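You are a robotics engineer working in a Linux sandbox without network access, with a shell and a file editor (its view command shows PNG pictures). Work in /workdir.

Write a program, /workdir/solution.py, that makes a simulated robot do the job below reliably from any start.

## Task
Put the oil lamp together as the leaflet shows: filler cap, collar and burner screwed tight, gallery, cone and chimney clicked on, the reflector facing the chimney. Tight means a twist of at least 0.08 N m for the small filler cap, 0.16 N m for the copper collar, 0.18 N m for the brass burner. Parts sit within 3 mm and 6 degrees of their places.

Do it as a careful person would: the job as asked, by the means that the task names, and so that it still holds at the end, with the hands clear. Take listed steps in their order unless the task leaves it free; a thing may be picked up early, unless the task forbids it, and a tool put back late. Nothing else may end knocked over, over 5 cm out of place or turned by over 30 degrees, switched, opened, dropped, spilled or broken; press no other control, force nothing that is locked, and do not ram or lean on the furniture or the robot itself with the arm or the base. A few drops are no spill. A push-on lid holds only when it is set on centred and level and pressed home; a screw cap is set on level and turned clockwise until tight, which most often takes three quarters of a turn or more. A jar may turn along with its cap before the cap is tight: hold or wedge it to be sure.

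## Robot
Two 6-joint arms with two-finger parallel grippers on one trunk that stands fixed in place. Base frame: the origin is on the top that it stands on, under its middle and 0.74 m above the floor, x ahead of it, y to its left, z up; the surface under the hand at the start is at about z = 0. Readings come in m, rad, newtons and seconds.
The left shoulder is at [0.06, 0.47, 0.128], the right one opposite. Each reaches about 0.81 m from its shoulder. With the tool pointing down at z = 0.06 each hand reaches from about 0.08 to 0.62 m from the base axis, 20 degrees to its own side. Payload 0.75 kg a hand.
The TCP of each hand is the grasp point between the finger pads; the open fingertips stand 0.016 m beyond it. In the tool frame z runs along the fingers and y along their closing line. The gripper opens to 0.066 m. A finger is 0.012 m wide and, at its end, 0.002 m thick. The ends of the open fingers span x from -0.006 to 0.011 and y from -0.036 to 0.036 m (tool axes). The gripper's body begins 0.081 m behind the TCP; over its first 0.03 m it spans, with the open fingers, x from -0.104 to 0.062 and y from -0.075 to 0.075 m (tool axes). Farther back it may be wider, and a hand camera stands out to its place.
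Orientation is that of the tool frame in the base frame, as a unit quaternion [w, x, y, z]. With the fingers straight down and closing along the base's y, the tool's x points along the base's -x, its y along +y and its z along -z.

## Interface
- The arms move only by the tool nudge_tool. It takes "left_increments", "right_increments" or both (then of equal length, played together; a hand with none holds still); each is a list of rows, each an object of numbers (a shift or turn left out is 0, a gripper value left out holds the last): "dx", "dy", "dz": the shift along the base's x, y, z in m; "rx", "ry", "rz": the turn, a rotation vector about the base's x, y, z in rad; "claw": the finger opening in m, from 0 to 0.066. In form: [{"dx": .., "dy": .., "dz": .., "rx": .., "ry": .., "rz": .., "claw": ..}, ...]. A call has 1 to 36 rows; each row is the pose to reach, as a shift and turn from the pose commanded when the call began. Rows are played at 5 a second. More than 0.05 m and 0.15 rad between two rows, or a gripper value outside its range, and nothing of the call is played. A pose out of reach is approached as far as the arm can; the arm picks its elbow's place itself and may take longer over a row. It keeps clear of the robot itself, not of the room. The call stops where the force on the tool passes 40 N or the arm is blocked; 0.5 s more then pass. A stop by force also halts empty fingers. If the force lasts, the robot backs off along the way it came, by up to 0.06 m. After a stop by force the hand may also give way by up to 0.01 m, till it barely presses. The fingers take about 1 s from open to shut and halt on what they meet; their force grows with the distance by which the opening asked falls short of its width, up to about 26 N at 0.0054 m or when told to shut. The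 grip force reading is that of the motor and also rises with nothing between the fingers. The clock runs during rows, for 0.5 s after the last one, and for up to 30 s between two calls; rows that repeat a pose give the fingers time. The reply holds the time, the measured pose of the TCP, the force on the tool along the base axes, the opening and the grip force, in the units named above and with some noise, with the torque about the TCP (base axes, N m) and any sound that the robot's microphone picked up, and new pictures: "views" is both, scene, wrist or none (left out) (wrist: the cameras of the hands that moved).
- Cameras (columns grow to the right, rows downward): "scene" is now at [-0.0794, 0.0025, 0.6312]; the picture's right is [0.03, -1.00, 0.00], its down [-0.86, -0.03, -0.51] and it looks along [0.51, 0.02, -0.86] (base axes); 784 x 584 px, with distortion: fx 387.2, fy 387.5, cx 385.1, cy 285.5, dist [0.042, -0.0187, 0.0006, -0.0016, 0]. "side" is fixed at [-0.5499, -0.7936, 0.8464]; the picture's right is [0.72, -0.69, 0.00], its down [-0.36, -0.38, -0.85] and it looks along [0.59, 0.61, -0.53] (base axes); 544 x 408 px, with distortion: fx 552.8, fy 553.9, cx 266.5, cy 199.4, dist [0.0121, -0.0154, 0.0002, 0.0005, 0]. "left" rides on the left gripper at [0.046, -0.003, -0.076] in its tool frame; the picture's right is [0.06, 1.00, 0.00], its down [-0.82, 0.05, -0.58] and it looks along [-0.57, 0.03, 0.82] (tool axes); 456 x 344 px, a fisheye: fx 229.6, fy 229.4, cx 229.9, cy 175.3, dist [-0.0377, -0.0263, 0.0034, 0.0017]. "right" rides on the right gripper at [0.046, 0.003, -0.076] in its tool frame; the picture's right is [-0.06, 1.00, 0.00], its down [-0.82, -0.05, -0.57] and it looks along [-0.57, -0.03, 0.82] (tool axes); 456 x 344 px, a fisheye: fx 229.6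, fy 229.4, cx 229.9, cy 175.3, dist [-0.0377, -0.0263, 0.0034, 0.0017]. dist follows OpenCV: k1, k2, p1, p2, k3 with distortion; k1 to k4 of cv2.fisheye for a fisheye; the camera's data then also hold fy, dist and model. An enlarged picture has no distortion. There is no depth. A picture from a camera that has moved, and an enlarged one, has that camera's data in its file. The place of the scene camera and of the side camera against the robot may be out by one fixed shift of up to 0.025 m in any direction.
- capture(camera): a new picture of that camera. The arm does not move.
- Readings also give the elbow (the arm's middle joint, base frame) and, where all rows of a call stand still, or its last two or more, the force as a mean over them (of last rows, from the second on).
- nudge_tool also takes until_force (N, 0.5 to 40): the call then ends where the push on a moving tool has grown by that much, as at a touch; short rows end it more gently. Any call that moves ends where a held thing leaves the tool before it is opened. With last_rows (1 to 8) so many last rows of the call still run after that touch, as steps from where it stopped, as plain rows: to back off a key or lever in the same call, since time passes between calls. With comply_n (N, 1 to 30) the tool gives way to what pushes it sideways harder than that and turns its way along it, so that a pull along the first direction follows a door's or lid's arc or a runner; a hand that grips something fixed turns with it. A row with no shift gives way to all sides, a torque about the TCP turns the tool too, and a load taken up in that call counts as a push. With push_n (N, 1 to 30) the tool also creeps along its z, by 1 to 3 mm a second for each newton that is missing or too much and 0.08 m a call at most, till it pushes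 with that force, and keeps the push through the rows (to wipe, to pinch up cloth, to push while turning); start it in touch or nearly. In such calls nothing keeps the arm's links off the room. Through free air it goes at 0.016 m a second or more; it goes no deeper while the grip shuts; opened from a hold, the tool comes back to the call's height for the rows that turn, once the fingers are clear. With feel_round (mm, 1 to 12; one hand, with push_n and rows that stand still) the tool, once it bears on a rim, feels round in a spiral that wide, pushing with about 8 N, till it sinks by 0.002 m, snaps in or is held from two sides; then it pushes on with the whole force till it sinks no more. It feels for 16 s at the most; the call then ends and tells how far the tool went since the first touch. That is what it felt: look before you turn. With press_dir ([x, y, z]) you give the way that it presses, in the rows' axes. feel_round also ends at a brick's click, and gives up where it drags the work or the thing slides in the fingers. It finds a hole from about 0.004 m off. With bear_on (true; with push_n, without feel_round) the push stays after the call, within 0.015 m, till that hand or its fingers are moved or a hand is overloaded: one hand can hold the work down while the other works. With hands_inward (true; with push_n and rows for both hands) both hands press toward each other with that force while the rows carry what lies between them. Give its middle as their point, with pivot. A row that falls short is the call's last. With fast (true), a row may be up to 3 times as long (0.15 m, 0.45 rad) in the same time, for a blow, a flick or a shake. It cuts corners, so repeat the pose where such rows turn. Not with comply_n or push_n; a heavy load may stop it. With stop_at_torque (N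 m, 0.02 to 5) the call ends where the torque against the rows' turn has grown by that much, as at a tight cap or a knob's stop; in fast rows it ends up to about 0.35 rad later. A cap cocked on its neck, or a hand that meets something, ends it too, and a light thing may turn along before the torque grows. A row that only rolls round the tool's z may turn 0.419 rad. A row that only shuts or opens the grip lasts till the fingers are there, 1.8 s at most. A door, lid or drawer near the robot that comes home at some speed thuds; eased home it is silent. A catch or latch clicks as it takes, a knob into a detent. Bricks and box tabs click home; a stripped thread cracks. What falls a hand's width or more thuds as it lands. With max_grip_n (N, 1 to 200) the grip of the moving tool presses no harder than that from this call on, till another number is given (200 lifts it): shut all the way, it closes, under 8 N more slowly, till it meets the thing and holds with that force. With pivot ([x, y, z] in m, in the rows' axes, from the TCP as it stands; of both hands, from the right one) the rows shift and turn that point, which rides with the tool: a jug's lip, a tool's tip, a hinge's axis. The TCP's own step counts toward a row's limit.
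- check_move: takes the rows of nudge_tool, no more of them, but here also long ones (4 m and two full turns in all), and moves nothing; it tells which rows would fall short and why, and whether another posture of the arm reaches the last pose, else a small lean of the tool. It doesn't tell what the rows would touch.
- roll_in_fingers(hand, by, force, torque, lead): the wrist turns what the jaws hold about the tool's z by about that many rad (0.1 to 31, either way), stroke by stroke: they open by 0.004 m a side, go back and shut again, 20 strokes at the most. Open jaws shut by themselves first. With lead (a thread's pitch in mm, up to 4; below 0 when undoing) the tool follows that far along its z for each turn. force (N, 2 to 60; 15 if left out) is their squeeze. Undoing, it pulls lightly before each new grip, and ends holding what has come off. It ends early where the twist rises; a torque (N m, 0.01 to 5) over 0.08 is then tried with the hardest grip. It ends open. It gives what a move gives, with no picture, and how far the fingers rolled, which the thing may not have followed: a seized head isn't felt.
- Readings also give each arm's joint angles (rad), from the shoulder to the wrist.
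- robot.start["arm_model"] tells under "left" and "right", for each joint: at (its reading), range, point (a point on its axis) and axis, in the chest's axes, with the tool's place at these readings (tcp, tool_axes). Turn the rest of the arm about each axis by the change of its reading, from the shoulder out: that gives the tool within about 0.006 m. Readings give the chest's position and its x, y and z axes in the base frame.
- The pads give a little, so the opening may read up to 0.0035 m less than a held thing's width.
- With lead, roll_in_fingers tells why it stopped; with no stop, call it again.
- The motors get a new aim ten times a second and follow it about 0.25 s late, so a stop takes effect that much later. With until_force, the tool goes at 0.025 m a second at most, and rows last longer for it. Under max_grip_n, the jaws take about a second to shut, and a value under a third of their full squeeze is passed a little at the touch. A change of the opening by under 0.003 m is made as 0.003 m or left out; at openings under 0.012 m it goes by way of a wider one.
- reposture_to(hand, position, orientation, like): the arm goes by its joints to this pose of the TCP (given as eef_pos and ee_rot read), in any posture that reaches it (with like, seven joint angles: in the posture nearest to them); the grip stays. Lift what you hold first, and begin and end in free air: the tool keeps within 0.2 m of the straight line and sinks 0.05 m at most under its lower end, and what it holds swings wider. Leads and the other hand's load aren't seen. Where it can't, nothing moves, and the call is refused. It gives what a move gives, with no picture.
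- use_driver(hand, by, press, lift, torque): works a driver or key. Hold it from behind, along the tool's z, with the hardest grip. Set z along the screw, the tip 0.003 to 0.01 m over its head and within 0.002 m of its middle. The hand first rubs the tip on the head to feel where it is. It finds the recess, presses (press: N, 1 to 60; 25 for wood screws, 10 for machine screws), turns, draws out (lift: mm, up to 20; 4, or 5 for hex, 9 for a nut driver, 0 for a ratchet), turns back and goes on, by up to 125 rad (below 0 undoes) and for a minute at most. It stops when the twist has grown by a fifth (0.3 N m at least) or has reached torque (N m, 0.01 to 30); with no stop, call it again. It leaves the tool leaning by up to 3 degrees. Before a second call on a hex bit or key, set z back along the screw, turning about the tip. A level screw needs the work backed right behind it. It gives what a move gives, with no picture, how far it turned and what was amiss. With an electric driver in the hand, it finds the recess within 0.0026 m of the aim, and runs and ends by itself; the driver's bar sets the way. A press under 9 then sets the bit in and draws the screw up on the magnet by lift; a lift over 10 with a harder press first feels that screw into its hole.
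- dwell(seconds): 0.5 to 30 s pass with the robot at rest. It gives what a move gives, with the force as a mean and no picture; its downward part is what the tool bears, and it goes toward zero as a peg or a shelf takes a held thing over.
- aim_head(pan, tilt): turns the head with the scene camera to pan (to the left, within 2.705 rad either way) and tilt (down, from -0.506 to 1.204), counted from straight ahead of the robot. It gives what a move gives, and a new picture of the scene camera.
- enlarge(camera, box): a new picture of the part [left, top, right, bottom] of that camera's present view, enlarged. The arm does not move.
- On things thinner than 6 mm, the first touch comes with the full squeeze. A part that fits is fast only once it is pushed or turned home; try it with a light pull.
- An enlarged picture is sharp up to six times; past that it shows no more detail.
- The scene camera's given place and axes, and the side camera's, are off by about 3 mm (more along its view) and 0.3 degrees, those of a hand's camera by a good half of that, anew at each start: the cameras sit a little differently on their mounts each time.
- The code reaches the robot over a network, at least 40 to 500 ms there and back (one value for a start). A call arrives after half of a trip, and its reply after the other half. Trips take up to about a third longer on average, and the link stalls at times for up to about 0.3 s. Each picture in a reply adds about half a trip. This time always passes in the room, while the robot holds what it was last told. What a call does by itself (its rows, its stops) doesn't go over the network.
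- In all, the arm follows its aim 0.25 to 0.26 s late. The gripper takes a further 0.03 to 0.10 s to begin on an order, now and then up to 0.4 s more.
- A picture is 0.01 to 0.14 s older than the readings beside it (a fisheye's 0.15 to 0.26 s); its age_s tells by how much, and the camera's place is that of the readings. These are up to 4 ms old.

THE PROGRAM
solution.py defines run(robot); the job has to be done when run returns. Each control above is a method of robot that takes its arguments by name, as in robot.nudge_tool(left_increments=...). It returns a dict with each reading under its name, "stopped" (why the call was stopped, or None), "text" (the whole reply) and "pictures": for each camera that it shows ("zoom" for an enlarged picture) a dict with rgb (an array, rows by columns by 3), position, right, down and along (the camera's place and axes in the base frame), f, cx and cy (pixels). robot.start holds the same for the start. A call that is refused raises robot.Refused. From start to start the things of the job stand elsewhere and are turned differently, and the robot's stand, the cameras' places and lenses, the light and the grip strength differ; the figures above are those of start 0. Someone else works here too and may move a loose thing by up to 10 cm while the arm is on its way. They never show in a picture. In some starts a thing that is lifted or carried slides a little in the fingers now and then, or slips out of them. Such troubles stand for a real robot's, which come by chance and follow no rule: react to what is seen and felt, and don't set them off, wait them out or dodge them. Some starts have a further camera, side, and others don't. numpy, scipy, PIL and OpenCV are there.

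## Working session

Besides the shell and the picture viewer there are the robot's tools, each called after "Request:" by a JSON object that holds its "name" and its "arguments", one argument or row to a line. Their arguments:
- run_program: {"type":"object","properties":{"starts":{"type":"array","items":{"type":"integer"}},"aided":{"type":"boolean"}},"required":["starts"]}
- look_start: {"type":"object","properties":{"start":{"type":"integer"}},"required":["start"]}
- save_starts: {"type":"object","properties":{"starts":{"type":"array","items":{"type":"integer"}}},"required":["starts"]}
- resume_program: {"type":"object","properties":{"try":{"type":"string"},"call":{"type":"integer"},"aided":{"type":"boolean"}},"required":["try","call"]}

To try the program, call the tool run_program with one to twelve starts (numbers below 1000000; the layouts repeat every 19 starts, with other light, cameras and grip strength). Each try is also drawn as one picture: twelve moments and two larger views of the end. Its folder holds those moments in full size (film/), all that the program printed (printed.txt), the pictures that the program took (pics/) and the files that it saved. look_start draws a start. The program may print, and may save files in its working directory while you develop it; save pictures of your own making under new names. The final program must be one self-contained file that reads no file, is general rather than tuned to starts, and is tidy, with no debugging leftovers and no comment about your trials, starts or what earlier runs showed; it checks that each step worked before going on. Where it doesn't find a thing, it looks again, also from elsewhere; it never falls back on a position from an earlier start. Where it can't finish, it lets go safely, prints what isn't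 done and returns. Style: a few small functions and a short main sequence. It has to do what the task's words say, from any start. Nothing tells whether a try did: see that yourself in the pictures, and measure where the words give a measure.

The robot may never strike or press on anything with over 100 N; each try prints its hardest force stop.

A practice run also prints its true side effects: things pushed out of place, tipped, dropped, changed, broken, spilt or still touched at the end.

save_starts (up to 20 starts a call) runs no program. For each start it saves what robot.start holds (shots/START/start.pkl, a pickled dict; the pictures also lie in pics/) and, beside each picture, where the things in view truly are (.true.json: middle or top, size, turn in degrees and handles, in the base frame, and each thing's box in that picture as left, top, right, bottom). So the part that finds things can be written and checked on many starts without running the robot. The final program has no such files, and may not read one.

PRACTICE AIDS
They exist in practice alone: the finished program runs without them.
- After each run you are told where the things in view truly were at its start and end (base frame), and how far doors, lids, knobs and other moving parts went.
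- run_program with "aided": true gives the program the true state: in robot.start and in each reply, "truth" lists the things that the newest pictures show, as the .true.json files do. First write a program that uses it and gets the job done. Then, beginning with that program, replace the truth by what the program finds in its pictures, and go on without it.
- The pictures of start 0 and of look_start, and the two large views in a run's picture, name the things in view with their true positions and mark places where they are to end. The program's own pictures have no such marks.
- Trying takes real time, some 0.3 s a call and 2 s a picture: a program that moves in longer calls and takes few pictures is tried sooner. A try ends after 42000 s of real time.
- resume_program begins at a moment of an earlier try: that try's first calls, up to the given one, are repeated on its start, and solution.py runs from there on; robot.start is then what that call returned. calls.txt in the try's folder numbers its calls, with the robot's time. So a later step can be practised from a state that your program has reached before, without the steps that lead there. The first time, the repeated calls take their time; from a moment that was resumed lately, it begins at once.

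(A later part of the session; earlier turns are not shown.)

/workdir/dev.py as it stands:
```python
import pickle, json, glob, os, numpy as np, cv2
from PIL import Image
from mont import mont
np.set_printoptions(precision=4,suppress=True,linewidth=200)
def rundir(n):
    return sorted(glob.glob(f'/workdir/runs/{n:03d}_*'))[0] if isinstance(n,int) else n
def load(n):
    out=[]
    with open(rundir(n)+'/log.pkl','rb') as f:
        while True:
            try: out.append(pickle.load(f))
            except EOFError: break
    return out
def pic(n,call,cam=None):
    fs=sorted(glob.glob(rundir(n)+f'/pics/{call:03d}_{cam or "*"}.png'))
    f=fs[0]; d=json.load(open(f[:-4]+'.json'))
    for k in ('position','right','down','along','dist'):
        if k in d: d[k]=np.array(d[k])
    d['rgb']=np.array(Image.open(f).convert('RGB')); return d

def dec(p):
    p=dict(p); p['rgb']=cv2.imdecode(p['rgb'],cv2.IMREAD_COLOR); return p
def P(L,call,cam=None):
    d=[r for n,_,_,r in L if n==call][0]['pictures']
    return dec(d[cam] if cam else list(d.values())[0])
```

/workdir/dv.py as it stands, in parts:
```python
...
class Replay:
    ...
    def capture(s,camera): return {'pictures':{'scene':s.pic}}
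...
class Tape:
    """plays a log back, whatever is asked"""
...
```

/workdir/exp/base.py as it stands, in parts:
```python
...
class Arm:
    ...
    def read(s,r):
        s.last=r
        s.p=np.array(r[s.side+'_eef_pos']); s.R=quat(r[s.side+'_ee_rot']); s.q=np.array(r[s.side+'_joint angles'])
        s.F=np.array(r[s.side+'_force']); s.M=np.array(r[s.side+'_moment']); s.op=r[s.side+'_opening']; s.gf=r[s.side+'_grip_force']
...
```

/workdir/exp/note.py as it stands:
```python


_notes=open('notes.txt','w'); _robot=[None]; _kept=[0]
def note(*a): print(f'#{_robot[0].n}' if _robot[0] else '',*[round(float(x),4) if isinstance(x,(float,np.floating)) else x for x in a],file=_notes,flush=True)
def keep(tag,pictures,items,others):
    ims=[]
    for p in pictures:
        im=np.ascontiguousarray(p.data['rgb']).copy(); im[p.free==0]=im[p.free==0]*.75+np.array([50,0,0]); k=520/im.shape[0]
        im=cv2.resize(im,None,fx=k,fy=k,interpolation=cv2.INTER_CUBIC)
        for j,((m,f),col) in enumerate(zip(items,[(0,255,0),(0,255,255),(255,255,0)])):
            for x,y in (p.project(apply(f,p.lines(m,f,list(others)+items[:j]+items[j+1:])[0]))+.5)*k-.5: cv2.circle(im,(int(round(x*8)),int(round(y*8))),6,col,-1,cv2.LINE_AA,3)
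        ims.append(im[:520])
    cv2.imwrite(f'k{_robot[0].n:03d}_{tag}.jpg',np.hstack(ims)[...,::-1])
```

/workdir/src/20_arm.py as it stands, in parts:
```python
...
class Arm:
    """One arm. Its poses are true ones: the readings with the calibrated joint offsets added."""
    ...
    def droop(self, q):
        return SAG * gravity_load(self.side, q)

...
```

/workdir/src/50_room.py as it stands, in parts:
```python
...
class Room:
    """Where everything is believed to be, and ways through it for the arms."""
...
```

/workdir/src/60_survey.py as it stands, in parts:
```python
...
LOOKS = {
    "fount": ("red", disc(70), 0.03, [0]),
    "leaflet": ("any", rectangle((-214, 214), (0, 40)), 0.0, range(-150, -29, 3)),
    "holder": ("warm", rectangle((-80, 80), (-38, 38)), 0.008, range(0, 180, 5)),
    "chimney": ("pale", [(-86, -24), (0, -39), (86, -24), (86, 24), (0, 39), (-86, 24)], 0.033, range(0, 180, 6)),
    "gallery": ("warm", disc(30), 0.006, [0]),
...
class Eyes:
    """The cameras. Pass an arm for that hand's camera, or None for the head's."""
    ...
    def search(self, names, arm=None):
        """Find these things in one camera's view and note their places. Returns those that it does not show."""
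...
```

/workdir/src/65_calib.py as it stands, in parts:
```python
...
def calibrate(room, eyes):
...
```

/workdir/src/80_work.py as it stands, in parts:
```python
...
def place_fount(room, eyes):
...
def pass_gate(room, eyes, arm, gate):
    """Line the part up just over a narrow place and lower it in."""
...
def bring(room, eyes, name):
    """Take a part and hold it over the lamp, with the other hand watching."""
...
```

View /workdir/v/a.png

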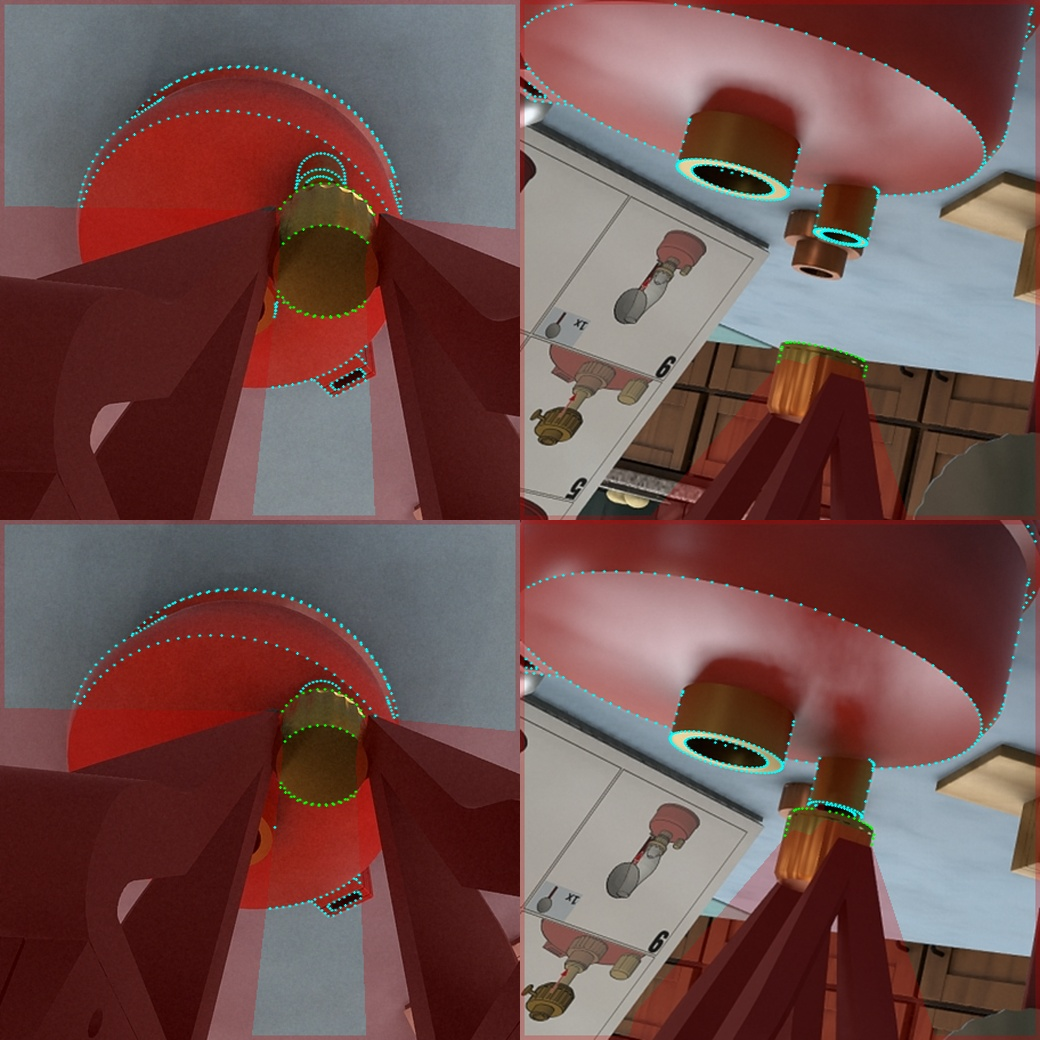

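```bash
cd /workdir && cat > t4.py <<'E'
from dv import *
import dv
dv.note=lambda *a:None
r=Tape('runs/024_start5'); room=Room(r); eyes=Eyes(room)
o=Arm.play
def play(s,c,**k):
    c=list(c); c0=s.command.copy(); r0=s.read.copy(); o(s,c,**k)
    if r.n in range(53,58) or r.n>=75: print(r.n,'dc',np.round((s.command-c0)*1e3,1),'dr',np.round((s.read-r0)*1e3,1),'lag',np.round((s.command+s.droop(s.read)-s.read)*1e3,1),s.force if r.n<60 else '')
    return True
Arm.play=play
np.set_printoptions(formatter={'float':'{:6.1f}'.format})
calibrate(room,eyes); eyes.search(list(LOOKS)); place_fount(room,eyes); eyes.search(['fount']); r.capture(); arm=bring(room,eyes,'cap'); pass_gate(room,eyes,arm,64)
E
python t4.py
```

```text
53 dc [   6.5    4.9   64.0    1.4  -70.9   -5.9] dr [   2.3    3.6   62.3    0.1  -63.5    0.0] lag [  -0.1   10.6   17.5   13.2   -6.3   -7.3] [   1.0    1.5    1.7]
54 dc [   0.0    0.0    0.0    0.0    0.0    0.0] dr [  -1.5    3.2    0.5    1.4    2.3   -5.0] lag [   1.4    7.4   17.0   11.7   -8.7   -2.3] [   0.4    0.3    4.7]
55 dc [ -10.0  -94.2  154.1   -6.8  -69.9 -517.9] dr [  -6.1  -81.5  152.6   -8.7  -87.6 -503.0] lag [  -2.5   -6.6   18.5   13.7    9.1  -17.2] [   3.7   10.3    3.8]
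56 dc [   0.5    6.2   -6.8   -3.9  -12.2   14.7] dr [   0.6   -1.0    1.8   -1.8   -1.7    0.0] lag [  -2.6    0.6    9.8   11.6   -1.5   -2.5] [  -0.3   -0.6    4.3]
57 dc [   0.0    0.0    0.0    0.0    0.0    0.0] dr [  -0.0    0.1   -0.1   -0.0   -4.1    0.0] lag [  -2.5    0.5    9.9   11.6    2.7   -2.5] [   0.7    2.5    1.3]
75 dc [   2.9   31.9   46.5   -2.7  -74.6   -2.7] dr [   1.0   32.6   27.9   -0.4  -63.4    0.0] lag [   1.0    5.7   13.6    7.1   -4.9   -5.6] 
76 dc [   4.1   18.1    4.5   -4.3  -12.0    6.5] dr [   6.2   16.0    9.2   -6.5  -17.5   10.0] lag [  -1.1    8.1    8.8    9.3    0.6   -9.1] 
77 dc [   0.0    0.0    0.0   -1.6   -2.6    0.0] dr [   0.1    1.1    0.2    0.1    0.1    0.0] lag [  -1.2    7.0    8.6    7.6   -2.1   -9.1] 
78 dc [   0.0    0.0    0.0   -0.9   -1.4    0.0] dr [  -0.1    4.0    0.1   -0.1    0.0    0.0] lag [  -1.1    3.0    8.5    6.8   -3.5   -9.1] 
79 dc [  -8.5  -16.3  -11.8    9.0   11.9    0.0] dr [  -1.3    0.5   -5.4    0.3    9.5    2.0] lag [  -8.3  -13.7    2.2   15.5   -1.1  -11.1] 
80 dc [   0.0    0.0    0.0    0.7   -7.5    0.0] dr [  -3.0    0.1   -0.6    6.5   -5.5   -7.0] lag [  -5.3  -13.8    2.8    9.7   -3.1   -4.1] 
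81 dc [   0.0    0.0    0.0    0.0    5.4    0.0] dr [  -0.7   -0.2    0.3    0.2    5.3    2.0] lag [  -4.6  -13.6    2.5    9.5   -3.1   -6.1] 
82 dc [   0.0    0.0    0.0    4.4   -5.5    0.0] dr [  -0.5   -0.4   -0.8    5.8   -6.0   -4.0] lag [  -4.1  -13.2    3.3    8.1   -2.6   -2.1] 
85 dc [   0.0    0.0    0.0   -6.6    5.0    0.0] dr [   0.0    0.6   -0.3   -5.0    1.5    0.0] lag [  -4.1  -13.8    3.6    6.5    1.0   -2.1] 
86 dc [   0.0    0.0    0.0    5.8    1.6    0.0] dr [   0.1   -0.2   -3.3    0.0    6.8    2.0] lag [  -4.2  -13.7    7.0   12.3   -4.3   -4.1] 
87 dc [   0.0    0.0    0.0    0.8    0.0    0.0] dr [   0.0    0.0    0.0    0.0    0.0    0.0] lag [  -4.2  -13.7    7.0   13.1   -4.3   -4.1] 
88 dc [   0.0    0.0    0.0    0.8    0.0    0.0] dr [   0.0    0.0    0.0    0.0    0.0    2.0] lag [  -4.2  -13.7    7.0   13.8   -4.3   -6.1] 
89 dc [   0.0    0.0    0.0    0.7    0.0    0.0] dr [   0.0    0.0    0.0    0.0    0.0    0.0] lag [  -4.2  -13.7    7.0   14.6   -4.3   -6.1] 
90 dc [   0.0    0.0    0.0    0.7    0.0    0.0] dr [   0.0    0.0    0.0    0.0    0.0    0.0] lag [  -4.2  -13.7    7.0   15.3   -4.3   -6.1] 
91 dc [   0.0    0.0    0.0    0.7    0.0    0.0] dr [   0.0    0.0    0.0    0.0    0.0    0.0] lag [  -4.2  -13.7    7.0   16.1   -4.3   -6.1] 
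92 dc [   0.0    0.0    0.0    0.7    0.0    0.0] dr [  -0.6   -0.3   -0.5    3.7   -3.2    0.0] lag [  -3.6  -13.4    7.5   13.1   -1.1   -6.1] 
95 dc [   0.0    0.0    0.0    0.0    4.2    0.0] dr [   0.0    0.0    0.0    0.0    0.0    0.0] lag [  -3.6  -13.4    7.5   13.1    3.1   -6.1] 
96 dc [   0.0    0.0    0.0    0.0    2.8    0.0] dr [   0.0    0.0    0.0    0.0    0.0    0.0] lag [  -3.6  -13.4    7.5   13.1    5.9   -6.1] 
97 dc [   0.0    0.0    0.0    0.0    2.8    0.0] dr [   0.3   -0.5    1.6    5.1    8.6   -4.0] lag [  -3.8  -12.9    5.9    7.9    0.0   -2.1] 
98 dc [   0.0    0.0    0.0   -5.5   -6.6    0.0] dr [   0.2    0.7    0.0   -1.9   -5.3    0.0] lag [  -4.1  -13.6    5.9    4.3   -1.2   -2.1] 
99 dc [   0.0    0.0    0.0   -3.5    0.0    0.0] dr [  -0.5   -0.4   -0.1   -5.2    0.1    0.0] lag [  -3.6  -13.2    6.0    6.1   -1.3   -2.1] 
100 dc [   0.0    0.0    0.0    8.5    0.0    0.0] dr [  -0.2   -0.2    0.5    2.9   -1.6    4.0] lag [  -3.4  -13.0    5.5   11.6    0.2   -6.1] 
101 dc [   0.0    0.0    0.0   -7.6    2.2    0.0] dr [   0.1   -0.0   -0.0   -4.9    0.0    0.0] lag [  -3.6  -13.0    5.5    9.0    2.5   -6.1] 
102 dc [   0.0    0.0    0.0    7.5    0.4    0.0] dr [  -0.1    0.3   -0.4   -0.1    1.6    0.0] lag [  -3.4  -13.2    5.9   16.6    1.3   -6.1] 
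105 dc [   0.0   44.6    0.0    0.0    0.0    0.0] dr [   0.3   26.6   -0.5    4.2   -1.9    0.0] lag [  -3.8    5.2    6.3   12.3    3.1   -6.1] 
```

```bash
cd /workdir && ls && wc -l src/*.py exp/*.py && cat mk.sh && cat src/10_geom.py src/20_arm.py
```

```text
__pycache__
c1.py
c2.pkl
c2.py
c3.py
c4.py
c5.py
c6.py
c7.py
c8.py
c9.py
cal.py
d1.pkl
d1.py
d2.py
d3.py
dev.py
dv.py
exp
mk.sh
mont.py
pics
runs
sh.pkl
shots
solution.py
src
start0
t1.py
t2.py
t3.py
t4.py
t5.py
truth0.pkl
v
  130 src/10_geom.py
  162 src/20_arm.py
  119 src/30_shapes.py
   56 src/35_models.py
  144 src/40_vision.py
  117 src/50_room.py
  162 src/60_survey.py
  107 src/65_calib.py
  144 src/70_plan.py
  134 src/80_work.py
   71 exp/base.py
   19 exp/e1.py
   12 exp/e10.py
    6 exp/e11.py
   26 exp/e2.py
   10 exp/e3.py
   18 exp/e4.py
   30 exp/e5.py
   22 exp/e6.py
   17 exp/e7.py
   12 exp/e8.py
   18 exp/e9.py
   33 exp/kin.py
   45 exp/log.py
   13 exp/note.py
 1627 total
# usage: mk.sh eN [checkpoint file]
cat src/*.py exp/note.py exp/log.py exp/$1.py > solution.py
if [ -n "$2" ]; then python -c "
import base64,pickle,sys
b=open('$2','rb').read(); print('resume at call',pickle.loads(b)['n'],file=sys.stderr); print('CKPT=',base64.b64encode(b))" >> solution.py; fi
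python -m py_compile solution.py
from dataclasses import dataclass, field
from functools import cached_property
from itertools import product

import cv2
import numpy as np
from scipy.optimize import least_squares
from scipy.sparse.csgraph import dijkstra
from scipy.spatial.distance import cdist
from scipy.spatial.transform import Rotation

MM = 0.001
DEG = np.pi / 180
UP = np.array([0.0, 0.0, 1.0])


class Trouble(Exception):
    """A step did not come out as it should."""


# ---------------------------------------------------------------- poses

def pose(position=(0, 0, 0), rotation=np.eye(3)):
    out = np.eye(4)
    out[:3, :3], out[:3, 3] = rotation, position
    return out


def shift(x=0.0, y=0.0, z=0.0):
    return pose((x, y, z))


def turn(x=0.0, y=0.0, z=0.0):
    return pose(rotation=cv2.Rodrigues(np.array([x, y, z], float))[0])


def inv(frame):
    return pose(-frame[:3, :3].T @ frame[:3, 3], frame[:3, :3].T)


def apply(frame, points):
    return np.asarray(points) @ frame[:3, :3].T + frame[:3, 3]


def change(new, old):
    """The shift and rotation vector, along the base axes, from one pose to another."""
    return np.r_[new[:3, 3] - old[:3, 3], Rotation.from_matrix(new[:3, :3] @ old[:3, :3].T).as_rotvec()]


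def changed(frame, step):
    return pose(frame[:3, 3] + step[:3], turn(*step[3:])[:3, :3] @ frame[:3, :3])


def size(vector):
    return float(np.linalg.norm(vector))


def wrap(angle):
    return (angle + np.pi) % (2 * np.pi) - np.pi


def heading(frame):
    return np.arctan2(frame[1, 0], frame[0, 0])


def lean(frame):
    return np.arccos(np.clip(frame[2, 2], -1, 1))


def standing(x, y, yaw=0.0, z=0.0):
    return shift(x, y, z) @ turn(z=yaw)


# ---------------------------------------------------------------- kinematics

UPPER_ARM, FOREARM, HAND_LENGTH, ELBOW_SET = 0.306, 0.3, 0.1998, 0.1959
JOINT_LOW = np.array([-3.054, -1.815, 0.035, -3.054, -1.832, -3.054])
JOINT_HIGH = np.array([3.054, 1.221, 3.106, 3.054, 2.199, 3.054])


def shoulder(side):
    """side is 1 for the left arm and -1 for the right one."""
    return np.array([0.06, 0.47 * side, 0.128])


def links(side, q):
    """The frames of the upper arm, the forearm and the tool."""
    upper = pose(shoulder(side)) @ turn(z=-side * q[0]) @ turn(y=q[1] + ELBOW_SET)
    fore = upper @ shift(z=UPPER_ARM) @ turn(y=q[2] - ELBOW_SET)
    wrist = fore @ shift(z=FOREARM) @ turn(z=-side * q[3]) @ turn(y=q[4])
    return upper, fore, wrist @ turn(z=-side * q[5]) @ shift(z=HAND_LENGTH)


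def forward(side, q):
    return links(side, q)[2]


def jacobian(side, q, point=(0, 0, 0)):
    here = forward(side, q) @ pose(point)
    return np.stack([change(forward(side, q + d) @ pose(point), here) for d in np.eye(6) * 1e-4], 1) / 1e-4


def inverse(side, tool, margin=0.1):
    """The joint angles of a tool pose, elbow up, or None where a joint would be too near its end."""
    to_wrist = tool[:3, 3] - HAND_LENGTH * tool[:3, 2] - shoulder(side)
    span = size(to_wrist)
    if not 0.1 < span < UPPER_ARM + FOREARM - 0.1 * margin:
        return None
    azimuth = np.arctan2(to_wrist[1], to_wrist[0])
    pitch = np.arccos(to_wrist[2] / span)
    upper = pitch - np.arccos((UPPER_ARM ** 2 + span ** 2 - FOREARM ** 2) / (2 * UPPER_ARM * span))
    fore = pitch + np.arccos((FOREARM ** 2 + span ** 2 - UPPER_ARM ** 2) / (2 * FOREARM * span))
    m = (turn(z=azimuth) @ turn(y=fore)).T @ tool
    q = np.array([-side * azimuth, upper - ELBOW_SET, fore - upper + ELBOW_SET, -side * np.arctan2(m[1, 2], m[0, 2]),
                  lean(m), -side * np.arctan2(m[2, 1], -m[2, 0])])
    inside = (q > JOINT_LOW + margin).all() and (q < JOINT_HIGH - margin).all()
    return q if inside and q[4] > 3 * margin else None


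def gravity_load(side, q):
    """The torque of the arm's own weight on each joint, roughly."""
    upper, fore, tool = links(side, q)
    wrist = apply(tool, [0, 0, -HAND_LENGTH])
    weights = [(apply(upper, [0, 0, 0.15]), 8.0), (apply(fore, [0, 0, 0.15]), 9.0), (apply(tool, [0, 0, -0.11]), 8.5)]
    bend = np.cross(fore[:3, 2], tool[:3, 2])
    joints = [(upper[:3, 3], upper[:3, 1], 0), (fore[:3, 3], upper[:3, 1], 1),
              (wrist, -side * fore[:3, 2], 2), (wrist, bend / (size(bend) + 1e-9), 2)]
    load = [sum(np.cross(at - origin, -weight * UP) @ axis for at, weight in weights[first:])
            for origin, axis, first in joints]
    return np.r_[0.0, load, 0.0]


# ---------------------------------------------------------------- the arms

OPEN = 0.066
SAG = np.array([0, 3.6, 2.3, 12, 5, 0]) * 1e-3           # rad of droop for each N m of load
DEAD_BAND = np.array([2.5, 11, 4.5, 2, 2.5, 3]) * 1e-3         # rad that a joint trails its command by friction
GIVE = np.array([12.5, 3.8, 3.7, 24, 13.5, 110]) * 1e-3  # rad that a joint yields to each N m
JOINT_STEP = np.array([0.7, 1.0, 1.0, 0.7, 0.7, 3]) * 1e-3   # joint errors not worth correcting


class Arm:
    """One arm. Its poses are true ones: the readings with the calibrated joint offsets added."""

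    def __init__(self, robot, name):
        self.robot, self.name, self.side = robot, name, 1 if name == "left" else -1
        self.offsets = np.zeros(6)
        self.take(robot.start)
        self.lose_command()
        self.command = self.read - self.droop(self.read)
        self.lens = robot.start["pictures"][name]
        self.mount = inv(self.tool) @ camera_frame(self.lens)
        self.load = None                 # the name of the held thing and its frame in the tool's

    def take(self, reply):
        self.reply = reply
        angles = np.array(reply[self.name + "_joint angles"])[[0, 1, 3, 4, 5, 6]]
        miss = np.r_[reply[self.name + "_eef_pos"] - forward(self.side, angles)[:3, 3], 0, 0, 0]
        rows = jacobian(self.side, angles)[:3]
        self.read = angles + rows.T @ np.linalg.solve(rows @ rows.T + 0.01 * np.eye(3), miss[:3])
        self.opening = reply[self.name + "_opening"]
        self.force = np.array(reply.get(self.name + "_mean force", reply[self.name + "_force"]))

    @property
    def q(self):
        return self.read + self.offsets

    @property
    def tool(self):
        return forward(self.side, self.q)

    def droop(self, q):
        return SAG * gravity_load(self.side, q)

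    def lose_command(self):
        """Start afresh on what the motors were last told, and on how the joints trail it."""
        self.command = self.read.copy()
        self.bias = np.zeros(6)
        self.band = DEAD_BAND.copy()
        self.doubt = np.array([np.diag([6e-3, 0.3 * b]) ** 2 for b in DEAD_BAND])

    def play(self, commands, claw=None, may_stop=False, **options):
        """Send joint commands as rows. Returns whether all of them were played."""
        commands, done = list(commands), True
        while commands and done:
            batch, commands = commands[:36], commands[36:]
            start = forward(self.side, self.command)
            rows = [dict(zip(("dx", "dy", "dz", "rx", "ry", "rz"), change(forward(self.side, q), start).tolist()))
                    for q in batch]
            if claw is not None:
                rows = [dict(row, claw=float(claw)) for row in rows]
            self.take(self.robot.nudge_tool(**{self.name + "_increments": rows}, **options))
            self.command = batch[-1]
            done = self.reply["stopped"] is None and not any("out of reach" in key for key in self.reply)
        if not done:
            self.lose_command()
            if not may_stop:
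                raise Trouble(f"the {self.name} hand was stopped: {self.reply['stopped'] or 'out of reach'}")
        return done

    def ramp(self, start, end, step):
        """Joint commands from start to end, with the tool going step metres a row at most."""
        count = 1
        while True:
            path = [start + (end - start) * k / count for k in range(count + 1)]
            tools = [forward(self.side, q) for q in path]
            moves = np.array([change(b, a) for a, b in zip(tools, tools[1:])])
            need = max(np.linalg.norm(moves[:, :3], axis=1).max() / step, np.linalg.norm(moves[:, 3:], axis=1).max() / 0.14)
            if need <= 1:
                return path[1:]
            count = max(count + 1, int(count * need))

    def creep(self, q):
        """A short, exact move: each joint is led by as much as it has been seen to trail."""
        goal = q - self.offsets
        way = np.sign(goal - self.read) * (abs(goal - self.read) > JOINT_STEP)
        aim = goal - self.droop(goal) + self.bias
        end = np.where(way != 0, aim + way * self.band, self.command)
        first = np.where(way != 0, end - (goal - self.read), self.command)
        self.play(self.ramp(first, end, 0.01) + [end])
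        for j in np.flatnonzero(way):
            h = np.array([1.0, way[j]])
            self.doubt[j] += np.diag([1.0e-3 + 0.02 * abs(end[j] - first[j]), 0.3e-3]) ** 2
            gain = self.doubt[j] @ h / (h @ self.doubt[j] @ h + 1.5e-3 ** 2)
            self.bias[j], self.band[j] = np.array([self.bias[j], self.band[j]]) + gain * (goal[j] - self.read[j])
            self.doubt[j] -= np.outer(gain, h @ self.doubt[j])
        self.band = np.clip(self.band, 0.3 * DEAD_BAND, 2.5 * DEAD_BAND)

    def joints_for(self, tool):
        q = inverse(self.side, tool, margin=0.02)
        if q is None:
            raise Trouble(f"the {self.name} arm does not reach a pose")
        return q

    def settle(self, tool, point=(0, 0, 0), within=1 * MM, tries=8):
        """Creep to a pose until this point of the tool is over its place. The wrist takes out small misses."""
        for _ in range(tries):
            miss = apply(tool, point) - apply(self.tool, point)
            if size(miss[:2]) > 2.5 * MM or abs(miss[2]) > 1.3 * MM or size(change(tool, self.tool)[3:]) > 1.2 * DEG:
                q = self.joints_for(tool)
            elif size(miss[:2]) > within:
                slopes = jacobian(self.side, self.q, point)[:2]
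                share = np.array([0.02, 0, 0.02, 1, 1, 0])[:, None] * slopes.T
                q = self.q + share @ np.linalg.solve(slopes @ share, miss[:2])
            else:
                return
            self.creep(q)
            note("   creep", (apply(tool, point) - apply(self.tool, point)) * 1000)

    def lead(self, steps):
        """The command that takes each joint this far past where it stands; those with no step keep theirs."""
        aim = self.read + steps - self.droop(self.read) + self.bias + np.sign(steps) * self.band
        return np.where(np.abs(steps) > JOINT_STEP, aim, self.command)

    def sink(self, depth):
        """Lower the hand from the shoulder alone. What stops it meets a push of under a newton a millimetre."""
        steps = np.eye(6)[1] * depth / -jacobian(self.side, self.q)[2, 1]
        end = self.lead(steps)
        self.play(self.ramp(end - steps, end, 0.003) + [end])

    def press(self, newtons):
        """Bear straight down on what the hand touches."""
        end = self.lead(GIVE * jacobian(self.side, self.q)[2] * -newtons)
        self.play(self.ramp(self.command, end, 0.006) + [end] * 2)

    def relax(self):
        """Stay here without pushing."""
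        end = self.read - self.droop(self.read) + self.bias
        self.play(self.ramp(self.command, end, 0.01) + [end])

    def twist(self, angle, step, **options):
        """Roll the wrist, clockwise as the hand looks. Returns whether it got there."""
        count, steps = int(abs(angle) / step) + 1, np.eye(6)[5] * -self.side * angle
        return self.play([self.command + steps * k / count for k in range(1, count + 1)], may_stop=True, **options)

    def glide(self, tool, step=0.02):
        """Go to a pose in a straight line."""
        start, way = self.tool, change(tool, self.tool)
        count = int(max(size(way[:3]) / 0.02, size(way[3:]) / 0.14)) + 1
        self.travel([self.joints_for(changed(start, way * k / count)) for k in range(1, count + 1)], step)

    def travel(self, waypoints, step=0.04, **options):
        """Go through free air by way of these joint angles."""
        path, start = [], self.command
        for q in waypoints:
            end = q - self.offsets - self.droop(q) + self.bias
            path, start = path + self.ramp(start, end, step), end
        self.play(path + [start], **options)
        self.doubt += np.array([np.diag([0.3 * b, 0.1 * b]) ** 2 for b in DEAD_BAND])

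    def grip(self, width):
        self.play([self.command] * 2, claw=width)
```

```bash
cd /workdir && cat src/00*.py src/30_shapes.py src/35_models.py src/40_vision.py
```

```text
# ---------------------------------------------------------------- shapes (sizes in mm)

class Lathe:
    """A body of revolution. Its outline runs up the outside; sharp lists the corners that show as lines."""
    CELL, BORDER = 0.25 * MM, 0.03

    def __init__(self, outline, sharp=(), at=np.eye(4), glass=False):
        self.outline, self.sharp, self.frame, self.glass = np.array(outline, float) * MM, sharp, at, glass
        self.low = np.array([0, self.outline[:, 1].min() - self.BORDER])
        self.high = self.outline.max(0) + self.BORDER

    @cached_property
    def field(self):
        solid = np.zeros(((self.high - self.low) / self.CELL + 2).astype(int)[::-1], np.uint8)
        cv2.fillPoly(solid, [np.round((self.outline - self.low) / self.CELL).astype(np.int32)], 1)
        return (cv2.distanceTransform(1 - solid, cv2.DIST_L2, 5) - cv2.distanceTransform(solid, cv2.DIST_L2, 5)
                + solid) * self.CELL

    def distance(self, points):
        r, z = np.hypot(points[..., 0], points[..., 1]), points[..., 2]
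        near_r, near_z = np.minimum(r, self.high[0]), np.clip(z, self.low[1], self.high[1])
        cell = self.field[((near_z - self.low[1]) / self.CELL + 0.5).astype(int), (near_r / self.CELL + 0.5).astype(int)]
        return cell + np.hypot(r - near_r, z - near_z)

    def edges(self, eye):
        """Points on the lines and outlines that face the eye, their tangents, and which of them show."""
        steps = np.diff(self.outline, axis=0)
        lengths = np.linalg.norm(steps, axis=1)
        normals = np.stack([steps[:, 1], -steps[:, 0]], 1) / lengths[:, None]
        found = []
        for i, (r, z) in enumerate(self.outline[1:-1], 1):
            angles = np.linspace(0, 2 * np.pi, 120 if r > 0.045 else 64 if r > 0.0145 else 40, endpoint=False)
            c, s = np.cos(angles), np.sin(angles)
            a, b = (n[0] * (eye[0] * c + eye[1] * s - r) + n[1] * (eye[2] - z) > 0 for n in normals[i - 1:i + 1])
            shows = (a | b | self.glass) if i in self.sharp else a != b
            found.append((np.stack([r * c, r * s, z + 0 * c], 1), np.stack([-s, c, 0 * c], 1), shows))
        for start, step, length, normal in zip(self.outline, steps, lengths, normals):
            if step[1] > 1.5 * MM:
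                count = 2 if length < 0.0055 else 5 if length < 0.0165 else 10
                r, z = (start + np.linspace(0, 1, 2 * count + 1)[1::2, None] * step).T
                cosine = (start[0] - normal[1] * (eye[2] - start[1]) / normal[0]) / (np.hypot(*eye[:2]) + 1e-9)
                for way in (1, -1):
                    angle = np.arctan2(eye[1], eye[0]) + way * np.arccos(np.clip(cosine, -1, 1))
                    c, s = np.cos(angle), np.sin(angle)
                    tangent = np.tile([step[0] * c, step[0] * s, step[1]] / length, (count, 1))
                    found.append((np.stack([r * c, r * s, z], 1), tangent, np.full(count, abs(cosine) < 1)))
        return [np.concatenate(column) for column in zip(*found)]

    def skin(self):
        angles = np.linspace(0, 2 * np.pi, 12, endpoint=False)
        return np.array([(r * np.cos(a), r * np.sin(a), z) for r, z in self.outline if r > 0 for a in angles])


class Box:
    """A block. One of no height is only a drawn rectangle."""
    glass = False

    def __init__(self, xs, ys, zs, at=np.eye(4)):
        low, high = np.array([xs, ys, zs], float).T * MM
        self.frame, self.half = at @ pose((low + high) / 2), (high - low) / 2

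    def distance(self, points):
        outside = np.abs(points) - self.half
        return np.linalg.norm(np.maximum(outside, 0), axis=-1) + np.minimum(outside.max(-1), 0)

    def edges(self, eye):
        points, tangents = [], []
        for axis in np.flatnonzero(self.half):
            count = 3 if self.half[axis] < 0.0035 else 6 if self.half[axis] < 0.025 else 20
            for corner in product((-1.0, 1.0), repeat=2):
                signs = np.insert(np.tile(corner, (count, 1)), axis, np.linspace(-1, 1, 2 * count + 1)[1::2], 1)
                if self.half[2] > 0 or signs[0, 2] > 0:
                    points.append(signs * self.half)
                    tangents.append(np.tile(np.eye(3)[axis], (count, 1)))
        points = np.concatenate(points)
        return points, np.concatenate(tangents), np.ones(len(points), bool)

    def skin(self):
        return np.array(list(product(*(np.linspace(-h, h, 2 + int(h / 0.008)) for h in self.half))))


class Model:
    """Shapes that move as one, each with its frame."""

    def __init__(self, *shapes):
        self.pieces = [(shape.frame, shape) for shape in shapes]

    def joined(self, other, frame):
        both = Model()
        both.pieces = self.pieces + [(frame @ inner, shape) for inner, shape in other.pieces]
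        return both

    @cached_property
    def skin(self):
        return np.concatenate([apply(frame, shape.skin()) for frame, shape in self.pieces])

    @cached_property
    def ball(self):
        middle = (self.skin.min(0) + self.skin.max(0)) / 2
        return middle, np.linalg.norm(self.skin - middle, axis=1).max()

    def distance(self, points, within=0.04, opaque=False):
        """How far points in the model's frame lie from it; farther off than within, it may tell too little."""
        middle, radius = self.ball
        result = np.linalg.norm(points - middle, axis=-1) - radius
        near = result < within
        if near.any():
            result[near] = np.min([shape.distance(apply(inv(frame), points[near])) + (opaque and shape.glass)
                                   for frame, shape in self.pieces], 0)
        return result

    def edges(self, eye):
        found = []
        for frame, shape in self.pieces:
            points, tangents, shows = shape.edges(apply(inv(frame), eye))
            found.append((apply(frame, points), tangents @ frame[:3, :3].T, shows))
        return [np.concatenate(column) for column in zip(*found)]


# ---------------------------------------------------------------- the things

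FILLER = shift(-0.0504, -0.0141)
MODELS = {
    "fount": Model(
        Lathe([(0, 0), (69, 0), (69, 2.8), (66.6, 2.8), (66.6, 38.3), (62.5, 46.9), (15, 53), (15, 66), (11, 66),
               (11, 10), (0, 10)], {2, 5, 7, 8}),
        Lathe([(0, 48), (8, 48), (8, 64), (5.9, 64), (5.9, 49), (0, 49)], {2, 3}, FILLER),
        Box((-12.9, 12.9), (62, 78.3), (4, 45.6)), Box((-8.8, 8.8), (70, 75.3), (45.6, 45.6))),
    "cap": Model(Lathe([(0, 0), (11.8, 0), (12.5, 1.2), (12.5, 19), (11.1, 20.4), (0, 20.4)], {4})),
    "collar": Model(Lathe([(0, 0), (19, 0), (20, 1.4), (20, 12.3), (19.1, 13.3), (13, 13.3), (13, 25.2), (12.2, 26),
                           (8.5, 26), (8.5, 1), (0, 1)], {4, 5, 7, 8})),
    "wick": Model(Lathe([(0, 0), (5, 0), (5, 52), (6.6, 52), (7.9, 54), (7.9, 67), (11, 67), (11, 69), (6.5, 69),
                         (6.5, 94), (5, 95.5), (5, 101), (0, 101)], {3, 7, 8, 11})),
    "burner": Model(Lathe([(0, 0), (18, 0), (21.8, 4.7), (21.8, 22), (21.2, 23), (10.9, 23), (10.9, 32), (10, 33),
                           (7.15, 33), (7.15, 1), (0, 1)], {4, 5, 7, 8})),
    "gallery": Model(Lathe([(11.5, 0.1), (11.6, 0), (29.6, 0), (29.6, 8.7), (26.9, 8.7), (26.9, 2.5), (11.5, 2.5),
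                            (11.5, 0)], {3, 4, 6})),
    "cone": Model(Lathe([(0, 0), (16, 0), (16, 19.5), (14.4, 25), (10.3, 29), (7, 31), (6.4, 31), (6.4, 1), (0, 1)],
                        {6})),
    "chimney": Model(Lathe([(0, 0), (24.6, 0), (25, 8), (25.5, 16), (28.2, 24), (31.1, 32), (34.3, 40), (36, 48),
                            (36.9, 56), (35.8, 66), (33.1, 78), (28.3, 92), (23.5, 108), (20.1, 128), (19.8, 150),
                            (0, 150)], {1, 14}, glass=True)),
    "reflector": Model(
        Box((-7.9, 7.9), (-1.8, 1.8), (0, 110)),
        Lathe([(0, 1.1), (18, 2.2), (35, 5.2), (49.9, 9.5), (49.9, 10.3), (0, 3)], {3, 4},
              shift(z=0.1345) @ turn(x=np.pi / 2))),
    "holder": Model(Box((-77.5, 77.5), (-36, 36), (0, 5)), Box((-60.3, -32), (-14, 14), (5, 45)),
                    Box((10.6, 45.2), (-13.4, 13.4), (5, 31))),
    "leaflet": Model(Box((-212, 212), (0, 304), (-3, 0), turn(x=60 * DEG)), Box((-212, 212), (0, 190), (0, 3)),
                     Box((-212, 212), (120, 190), (0, 200))),
}
IN_HOLDER = {"wick": shift(-0.0462, 0, 0.005), "reflector": shift(0.0279, 0, 0.005) @ turn(x=1.7 * DEG)}

MAST = Model(Lathe([(0, 0), (56, 0), (56, 30), (50, 60), (42, 120), (0, 120)]),
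             Lathe([(0, 0), (32, 0), (32, 450), (0, 450)], at=shift(z=0.1) @ turn(y=-17.5 * DEG)))
PLINTH = Model(Lathe([(0, 0), (110, 0), (110, 20), (80, 80), (60, 80), (60, 160), (0, 160)]),
               Box((-220, 0), (-55, 55), (0, 75)))
UPPER_LINK = Model(Box((-65, 30), (-45, 45), (-20, 330)))
FORE_LINK = Model(Box((-32, 32), (-40, 40), (-30, 325)))
PALM = Model(Box((-30, 30), (-76, 76), (-95, -70)), Box((36, 60), (-12, 12), (-88, -64)),
             Box((-110, -30), (-32, 32), (-135, -88)), Box((-32, 25), (-36, 36), (-200, -95)))
WHOLE_HAND = PALM.joined(Model(Box((-31, 31), (-64, 64), (-70, 16))), np.eye(4))
TIP = 0.016


def finger(opening, way):
    """Points on one finger, in the tool's frame."""
    points = []
    for z in (16, 9, 0, -10, -21, -33, -45, -58, -70):
        back = min((16 - z) / 61, 1)
        points += [(x * (6 + 25 * back), way * (opening / MM / 2 + y * (2 + 28 * back)), z)
                   for x in (-1, -0.5, 0, 0.5, 1) for y in (0, 1)]
    return np.array(points) * MM


# ---------------------------------------------------------------- fitting shapes to pictures

def camera_frame(data):
    return pose(data["position"], np.stack([data["right"], data["down"], data["along"]], 1))


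def project(data, frame, points):
    x, y, z = np.moveaxis(apply(inv(frame), points), -1, 0)
    k = data.get("dist")
    if data.get("model") == "fisheye":
        r = np.hypot(x, y) + 1e-12
        t = np.minimum(np.arctan2(r, z), 1.3)
        scale = t * (1 + k[0] * t ** 2 + k[1] * t ** 4 + k[2] * t ** 6 + k[3] * t ** 8) / r
    else:
        z = np.maximum(z, 0.005)
        r2 = np.minimum((x * x + y * y) / z ** 2, 2.0)
        scale = (1 if k is None else 1 + k[0] * r2 + k[1] * r2 ** 2) / z
    return np.stack([data["cx"] + data["f"] * x * scale, data["cy"] + data.get("fy", data["f"]) * y * scale], -1)


class Picture:
    """A picture, the true frame of its camera, and convex bodies in front of everything else."""

    def __init__(self, data, frame, in_front=()):
        self.data, self.frame = data, frame
        self.image = cv2.GaussianBlur(data["rgb"].astype(np.float32), (0, 0), 0.8)
        self.free = np.zeros(self.image.shape[:2], np.uint8)
        self.free[4:-4, 4:-4] = cv2.erode((self.image.max(2) > 3).astype(np.uint8), np.ones((7, 7)))[4:-4, 4:-4]
        for corners in in_front:
            outline = cv2.convexHull(np.clip(self.project(corners), -3e3, 3e3).astype(np.int32))
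            cv2.fillConvexPoly(self.free, outline, 0)
            cv2.polylines(self.free, [outline], True, 0, 5)

    @property
    def eye(self):
        return self.frame[:3, 3]

    def project(self, points):
        return project(self.data, self.frame, points)

    def shows(self, pixels):
        x, y = np.clip(np.round(pixels).astype(int), 0, np.array(self.free.shape[::-1]) - 1).T
        return self.free[y, x] > 0

    def pixel_size(self, point):
        return 1e-4 / size(self.project(point + 1e-4 * self.frame[:3, 0]) - self.project(point))

    def lines(self, model, frame, others=()):
        """The model's edge points in view, in its own frame, with their tangents."""
        eye = apply(inv(frame), self.eye)
        points, tangents, shows = model.edges(eye)
        shows &= self.shows(self.project(apply(frame, points)))
        points, tangents = points[shows], tangents[shows]
        way = (eye - points) / np.linalg.norm(eye - points, axis=1)[:, None]
        rays = points[:, None] + way[:, None] * np.geomspace(0.7 * MM, 0.07, 36)[:, None]
        clear = model.distance(rays, opaque=True).min(1, initial=1) > -0.2 * MM
        rays = points[:, None] + way[:, None] * np.arange(0.002, min(size(eye), 0.25), 0.003)[:, None]
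        for other, place in others:
            clear &= other.distance(apply(inv(place) @ frame, rays), opaque=True).min(1, initial=1) > 1 * MM
        return points[clear], tangents[clear]

    def pixels_and_normals(self, points, tangents):
        pixels = self.project(points)
        along = self.project(points + 1e-4 * tangents) - pixels
        return pixels, along[:, ::-1] * [-1, 1] / (np.linalg.norm(along, axis=1)[:, None] + 1e-12)

    def nearest_edges(self, pixels, normals, reach):
        """How far along each normal the best edge lies, and its contrast."""
        steps = np.arange(-reach - 2, reach + 3)
        beside = np.array([-1.5, 0, 1.5])[:, None, None] * (normals[:, ::-1] * [-1, 1])[:, None, None]
        spots = (pixels[:, None, None] + steps[:, None] * normals[:, None, None] + beside).astype(np.float32)
        colours = cv2.remap(self.image, spots.reshape(-1, len(steps), 2), None, cv2.INTER_LINEAR,
                            borderMode=cv2.BORDER_REPLICATE).reshape(len(pixels), 3, -1, 3).mean(1)
        slope = np.linalg.norm(colours[:, 2:] - colours[:, :-2], axis=2)
        before, here, after = slope[:, :-2], slope[:, 1:-1], slope[:, 2:]
        contrast = np.where((here >= before) & (here > after), here / (colours[:, 2:-2].mean(2) + 30), 0)
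        best = np.arange(len(pixels)), (np.sqrt(contrast) * np.exp(-1.4 * (steps[2:-2] / reach) ** 2)).argmax(1)
        peak = 0.5 * (before - after)[best] / np.minimum((before - 2 * here + after)[best], -1e-6)
        return steps[2:-2][best[1]] + np.clip(peak, -0.5, 0.5), contrast[best]

    @cached_property
    def edge_maps(self):
        """Edge strength for each of twelve directions of the normal."""
        smooth = cv2.GaussianBlur(self.image, (0, 0), 1.0)
        scale = 8 * 0.04 * (smooth.mean(2, keepdims=True) + 30)
        gx, gy = cv2.Sobel(smooth, -1, 1, 0) / scale, cv2.Sobel(smooth, -1, 0, 1) / scale
        xx, xy, yy = (gx * gx).sum(2), (gx * gy).sum(2), (gy * gy).sum(2)
        slopes = [np.sqrt(np.abs(xx * np.cos(a) ** 2 + xy * np.sin(2 * a) + yy * np.sin(a) ** 2))
                  for a in np.arange(12) * np.pi / 12]
        strengths = [np.tanh(np.maximum(slopes[k] - 0.7 * slopes[k - 6], 0)) * self.free for k in range(12)]
        return [cv2.GaussianBlur(strength.astype(np.float32), (0, 0), 1.5) for strength in strengths]

    def slide(self, model, frame, radius, others=(), level=True):
        """Slide the model, level or across the view, by up to radius metres. Returns its best frame and the score."""
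        points, tangents = self.lines(model, frame, others)
        if len(points) < 15:
            return frame, 0.0
        middle = apply(frame, points.mean(0))
        reach = int(min(radius / self.pixel_size(middle), 150)) + 1
        pixels, normals = self.pixels_and_normals(apply(frame, points), tangents @ frame[:3, :3].T)
        maps = [np.pad(edge_map, reach) for edge_map in self.edge_maps]
        bins = np.round(np.arctan2(normals[:, 1], normals[:, 0]) / np.pi * 12).astype(int) % 12
        score = sum(maps[k][y:y + 2 * reach + 1, x:x + 2 * reach + 1]
                    for k, (x, y) in zip(bins, np.round(pixels).astype(int))) / len(points)
        offset = np.array(np.unravel_index(score.argmax(), score.shape))[::-1] - reach
        ways = np.eye(3)[:2] if level else np.linalg.svd([middle - self.eye])[2][1:]
        slopes = (self.project(middle + 1e-4 * ways) - self.project(middle)).T / 1e-4
        return pose(np.linalg.solve(slopes, offset) @ ways) @ frame, float(score.max())


class Fit:
    """Pull a model onto the edges of some pictures.

    doubt holds how far (m) and how much (rad) it may be from the guess, along and about the base axes.
    """

    def __init__(self, model, pictures, guess, doubt, others=(), start=None, reaches=(14, 11, 8, 6, 4, 3, 3)):
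        self.frame = guess if start is None else start
        prior = np.diag(1 / np.asarray(doubt) ** 2)
        for reach in reaches:
            self.information, pull, matches = np.zeros((6, 6)), np.zeros(6), [np.zeros(0, bool)]
            for picture in pictures:
                points, tangents = picture.lines(model, self.frame, others)
                if len(points):
                    slopes, offsets, contrast = self.measure(picture, points, tangents, reach)
                    spread = max(0.5, reach / 4)
                    weights = np.clip((contrast - 0.03) / 0.1, 0, 1) / (spread ** 2 + offsets ** 2) / 3
                    self.information += slopes.T @ (slopes * weights[:, None])
                    pull += slopes.T @ (weights * offsets)
                    matches.append((np.abs(offsets) < 1.2) & (contrast > 0.04))
            pull -= prior @ change(self.frame, guess)
            self.frame = changed(self.frame, np.linalg.solve(self.information + prior, pull))
        matches = np.concatenate(matches)
        self.match = matches.sum() / max(len(matches), 40)

    def measure(self, picture, points, tangents, reach):
        points = apply(self.frame, points)
        pixels, normals = picture.pixels_and_normals(points, tangents @ self.frame[:3, :3].T)
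        moves = np.stack([((picture.project(points + 1e-4 * axis) - pixels) * normals).sum(1) / 1e-4
                          for axis in np.eye(3)], 1)
        slopes = np.hstack([moves, np.cross(points - self.frame[:3, 3], moves)])
        return slopes, *picture.nearest_edges(pixels, normals, reach)cat: 'src/00*.py': No such file or directory
```

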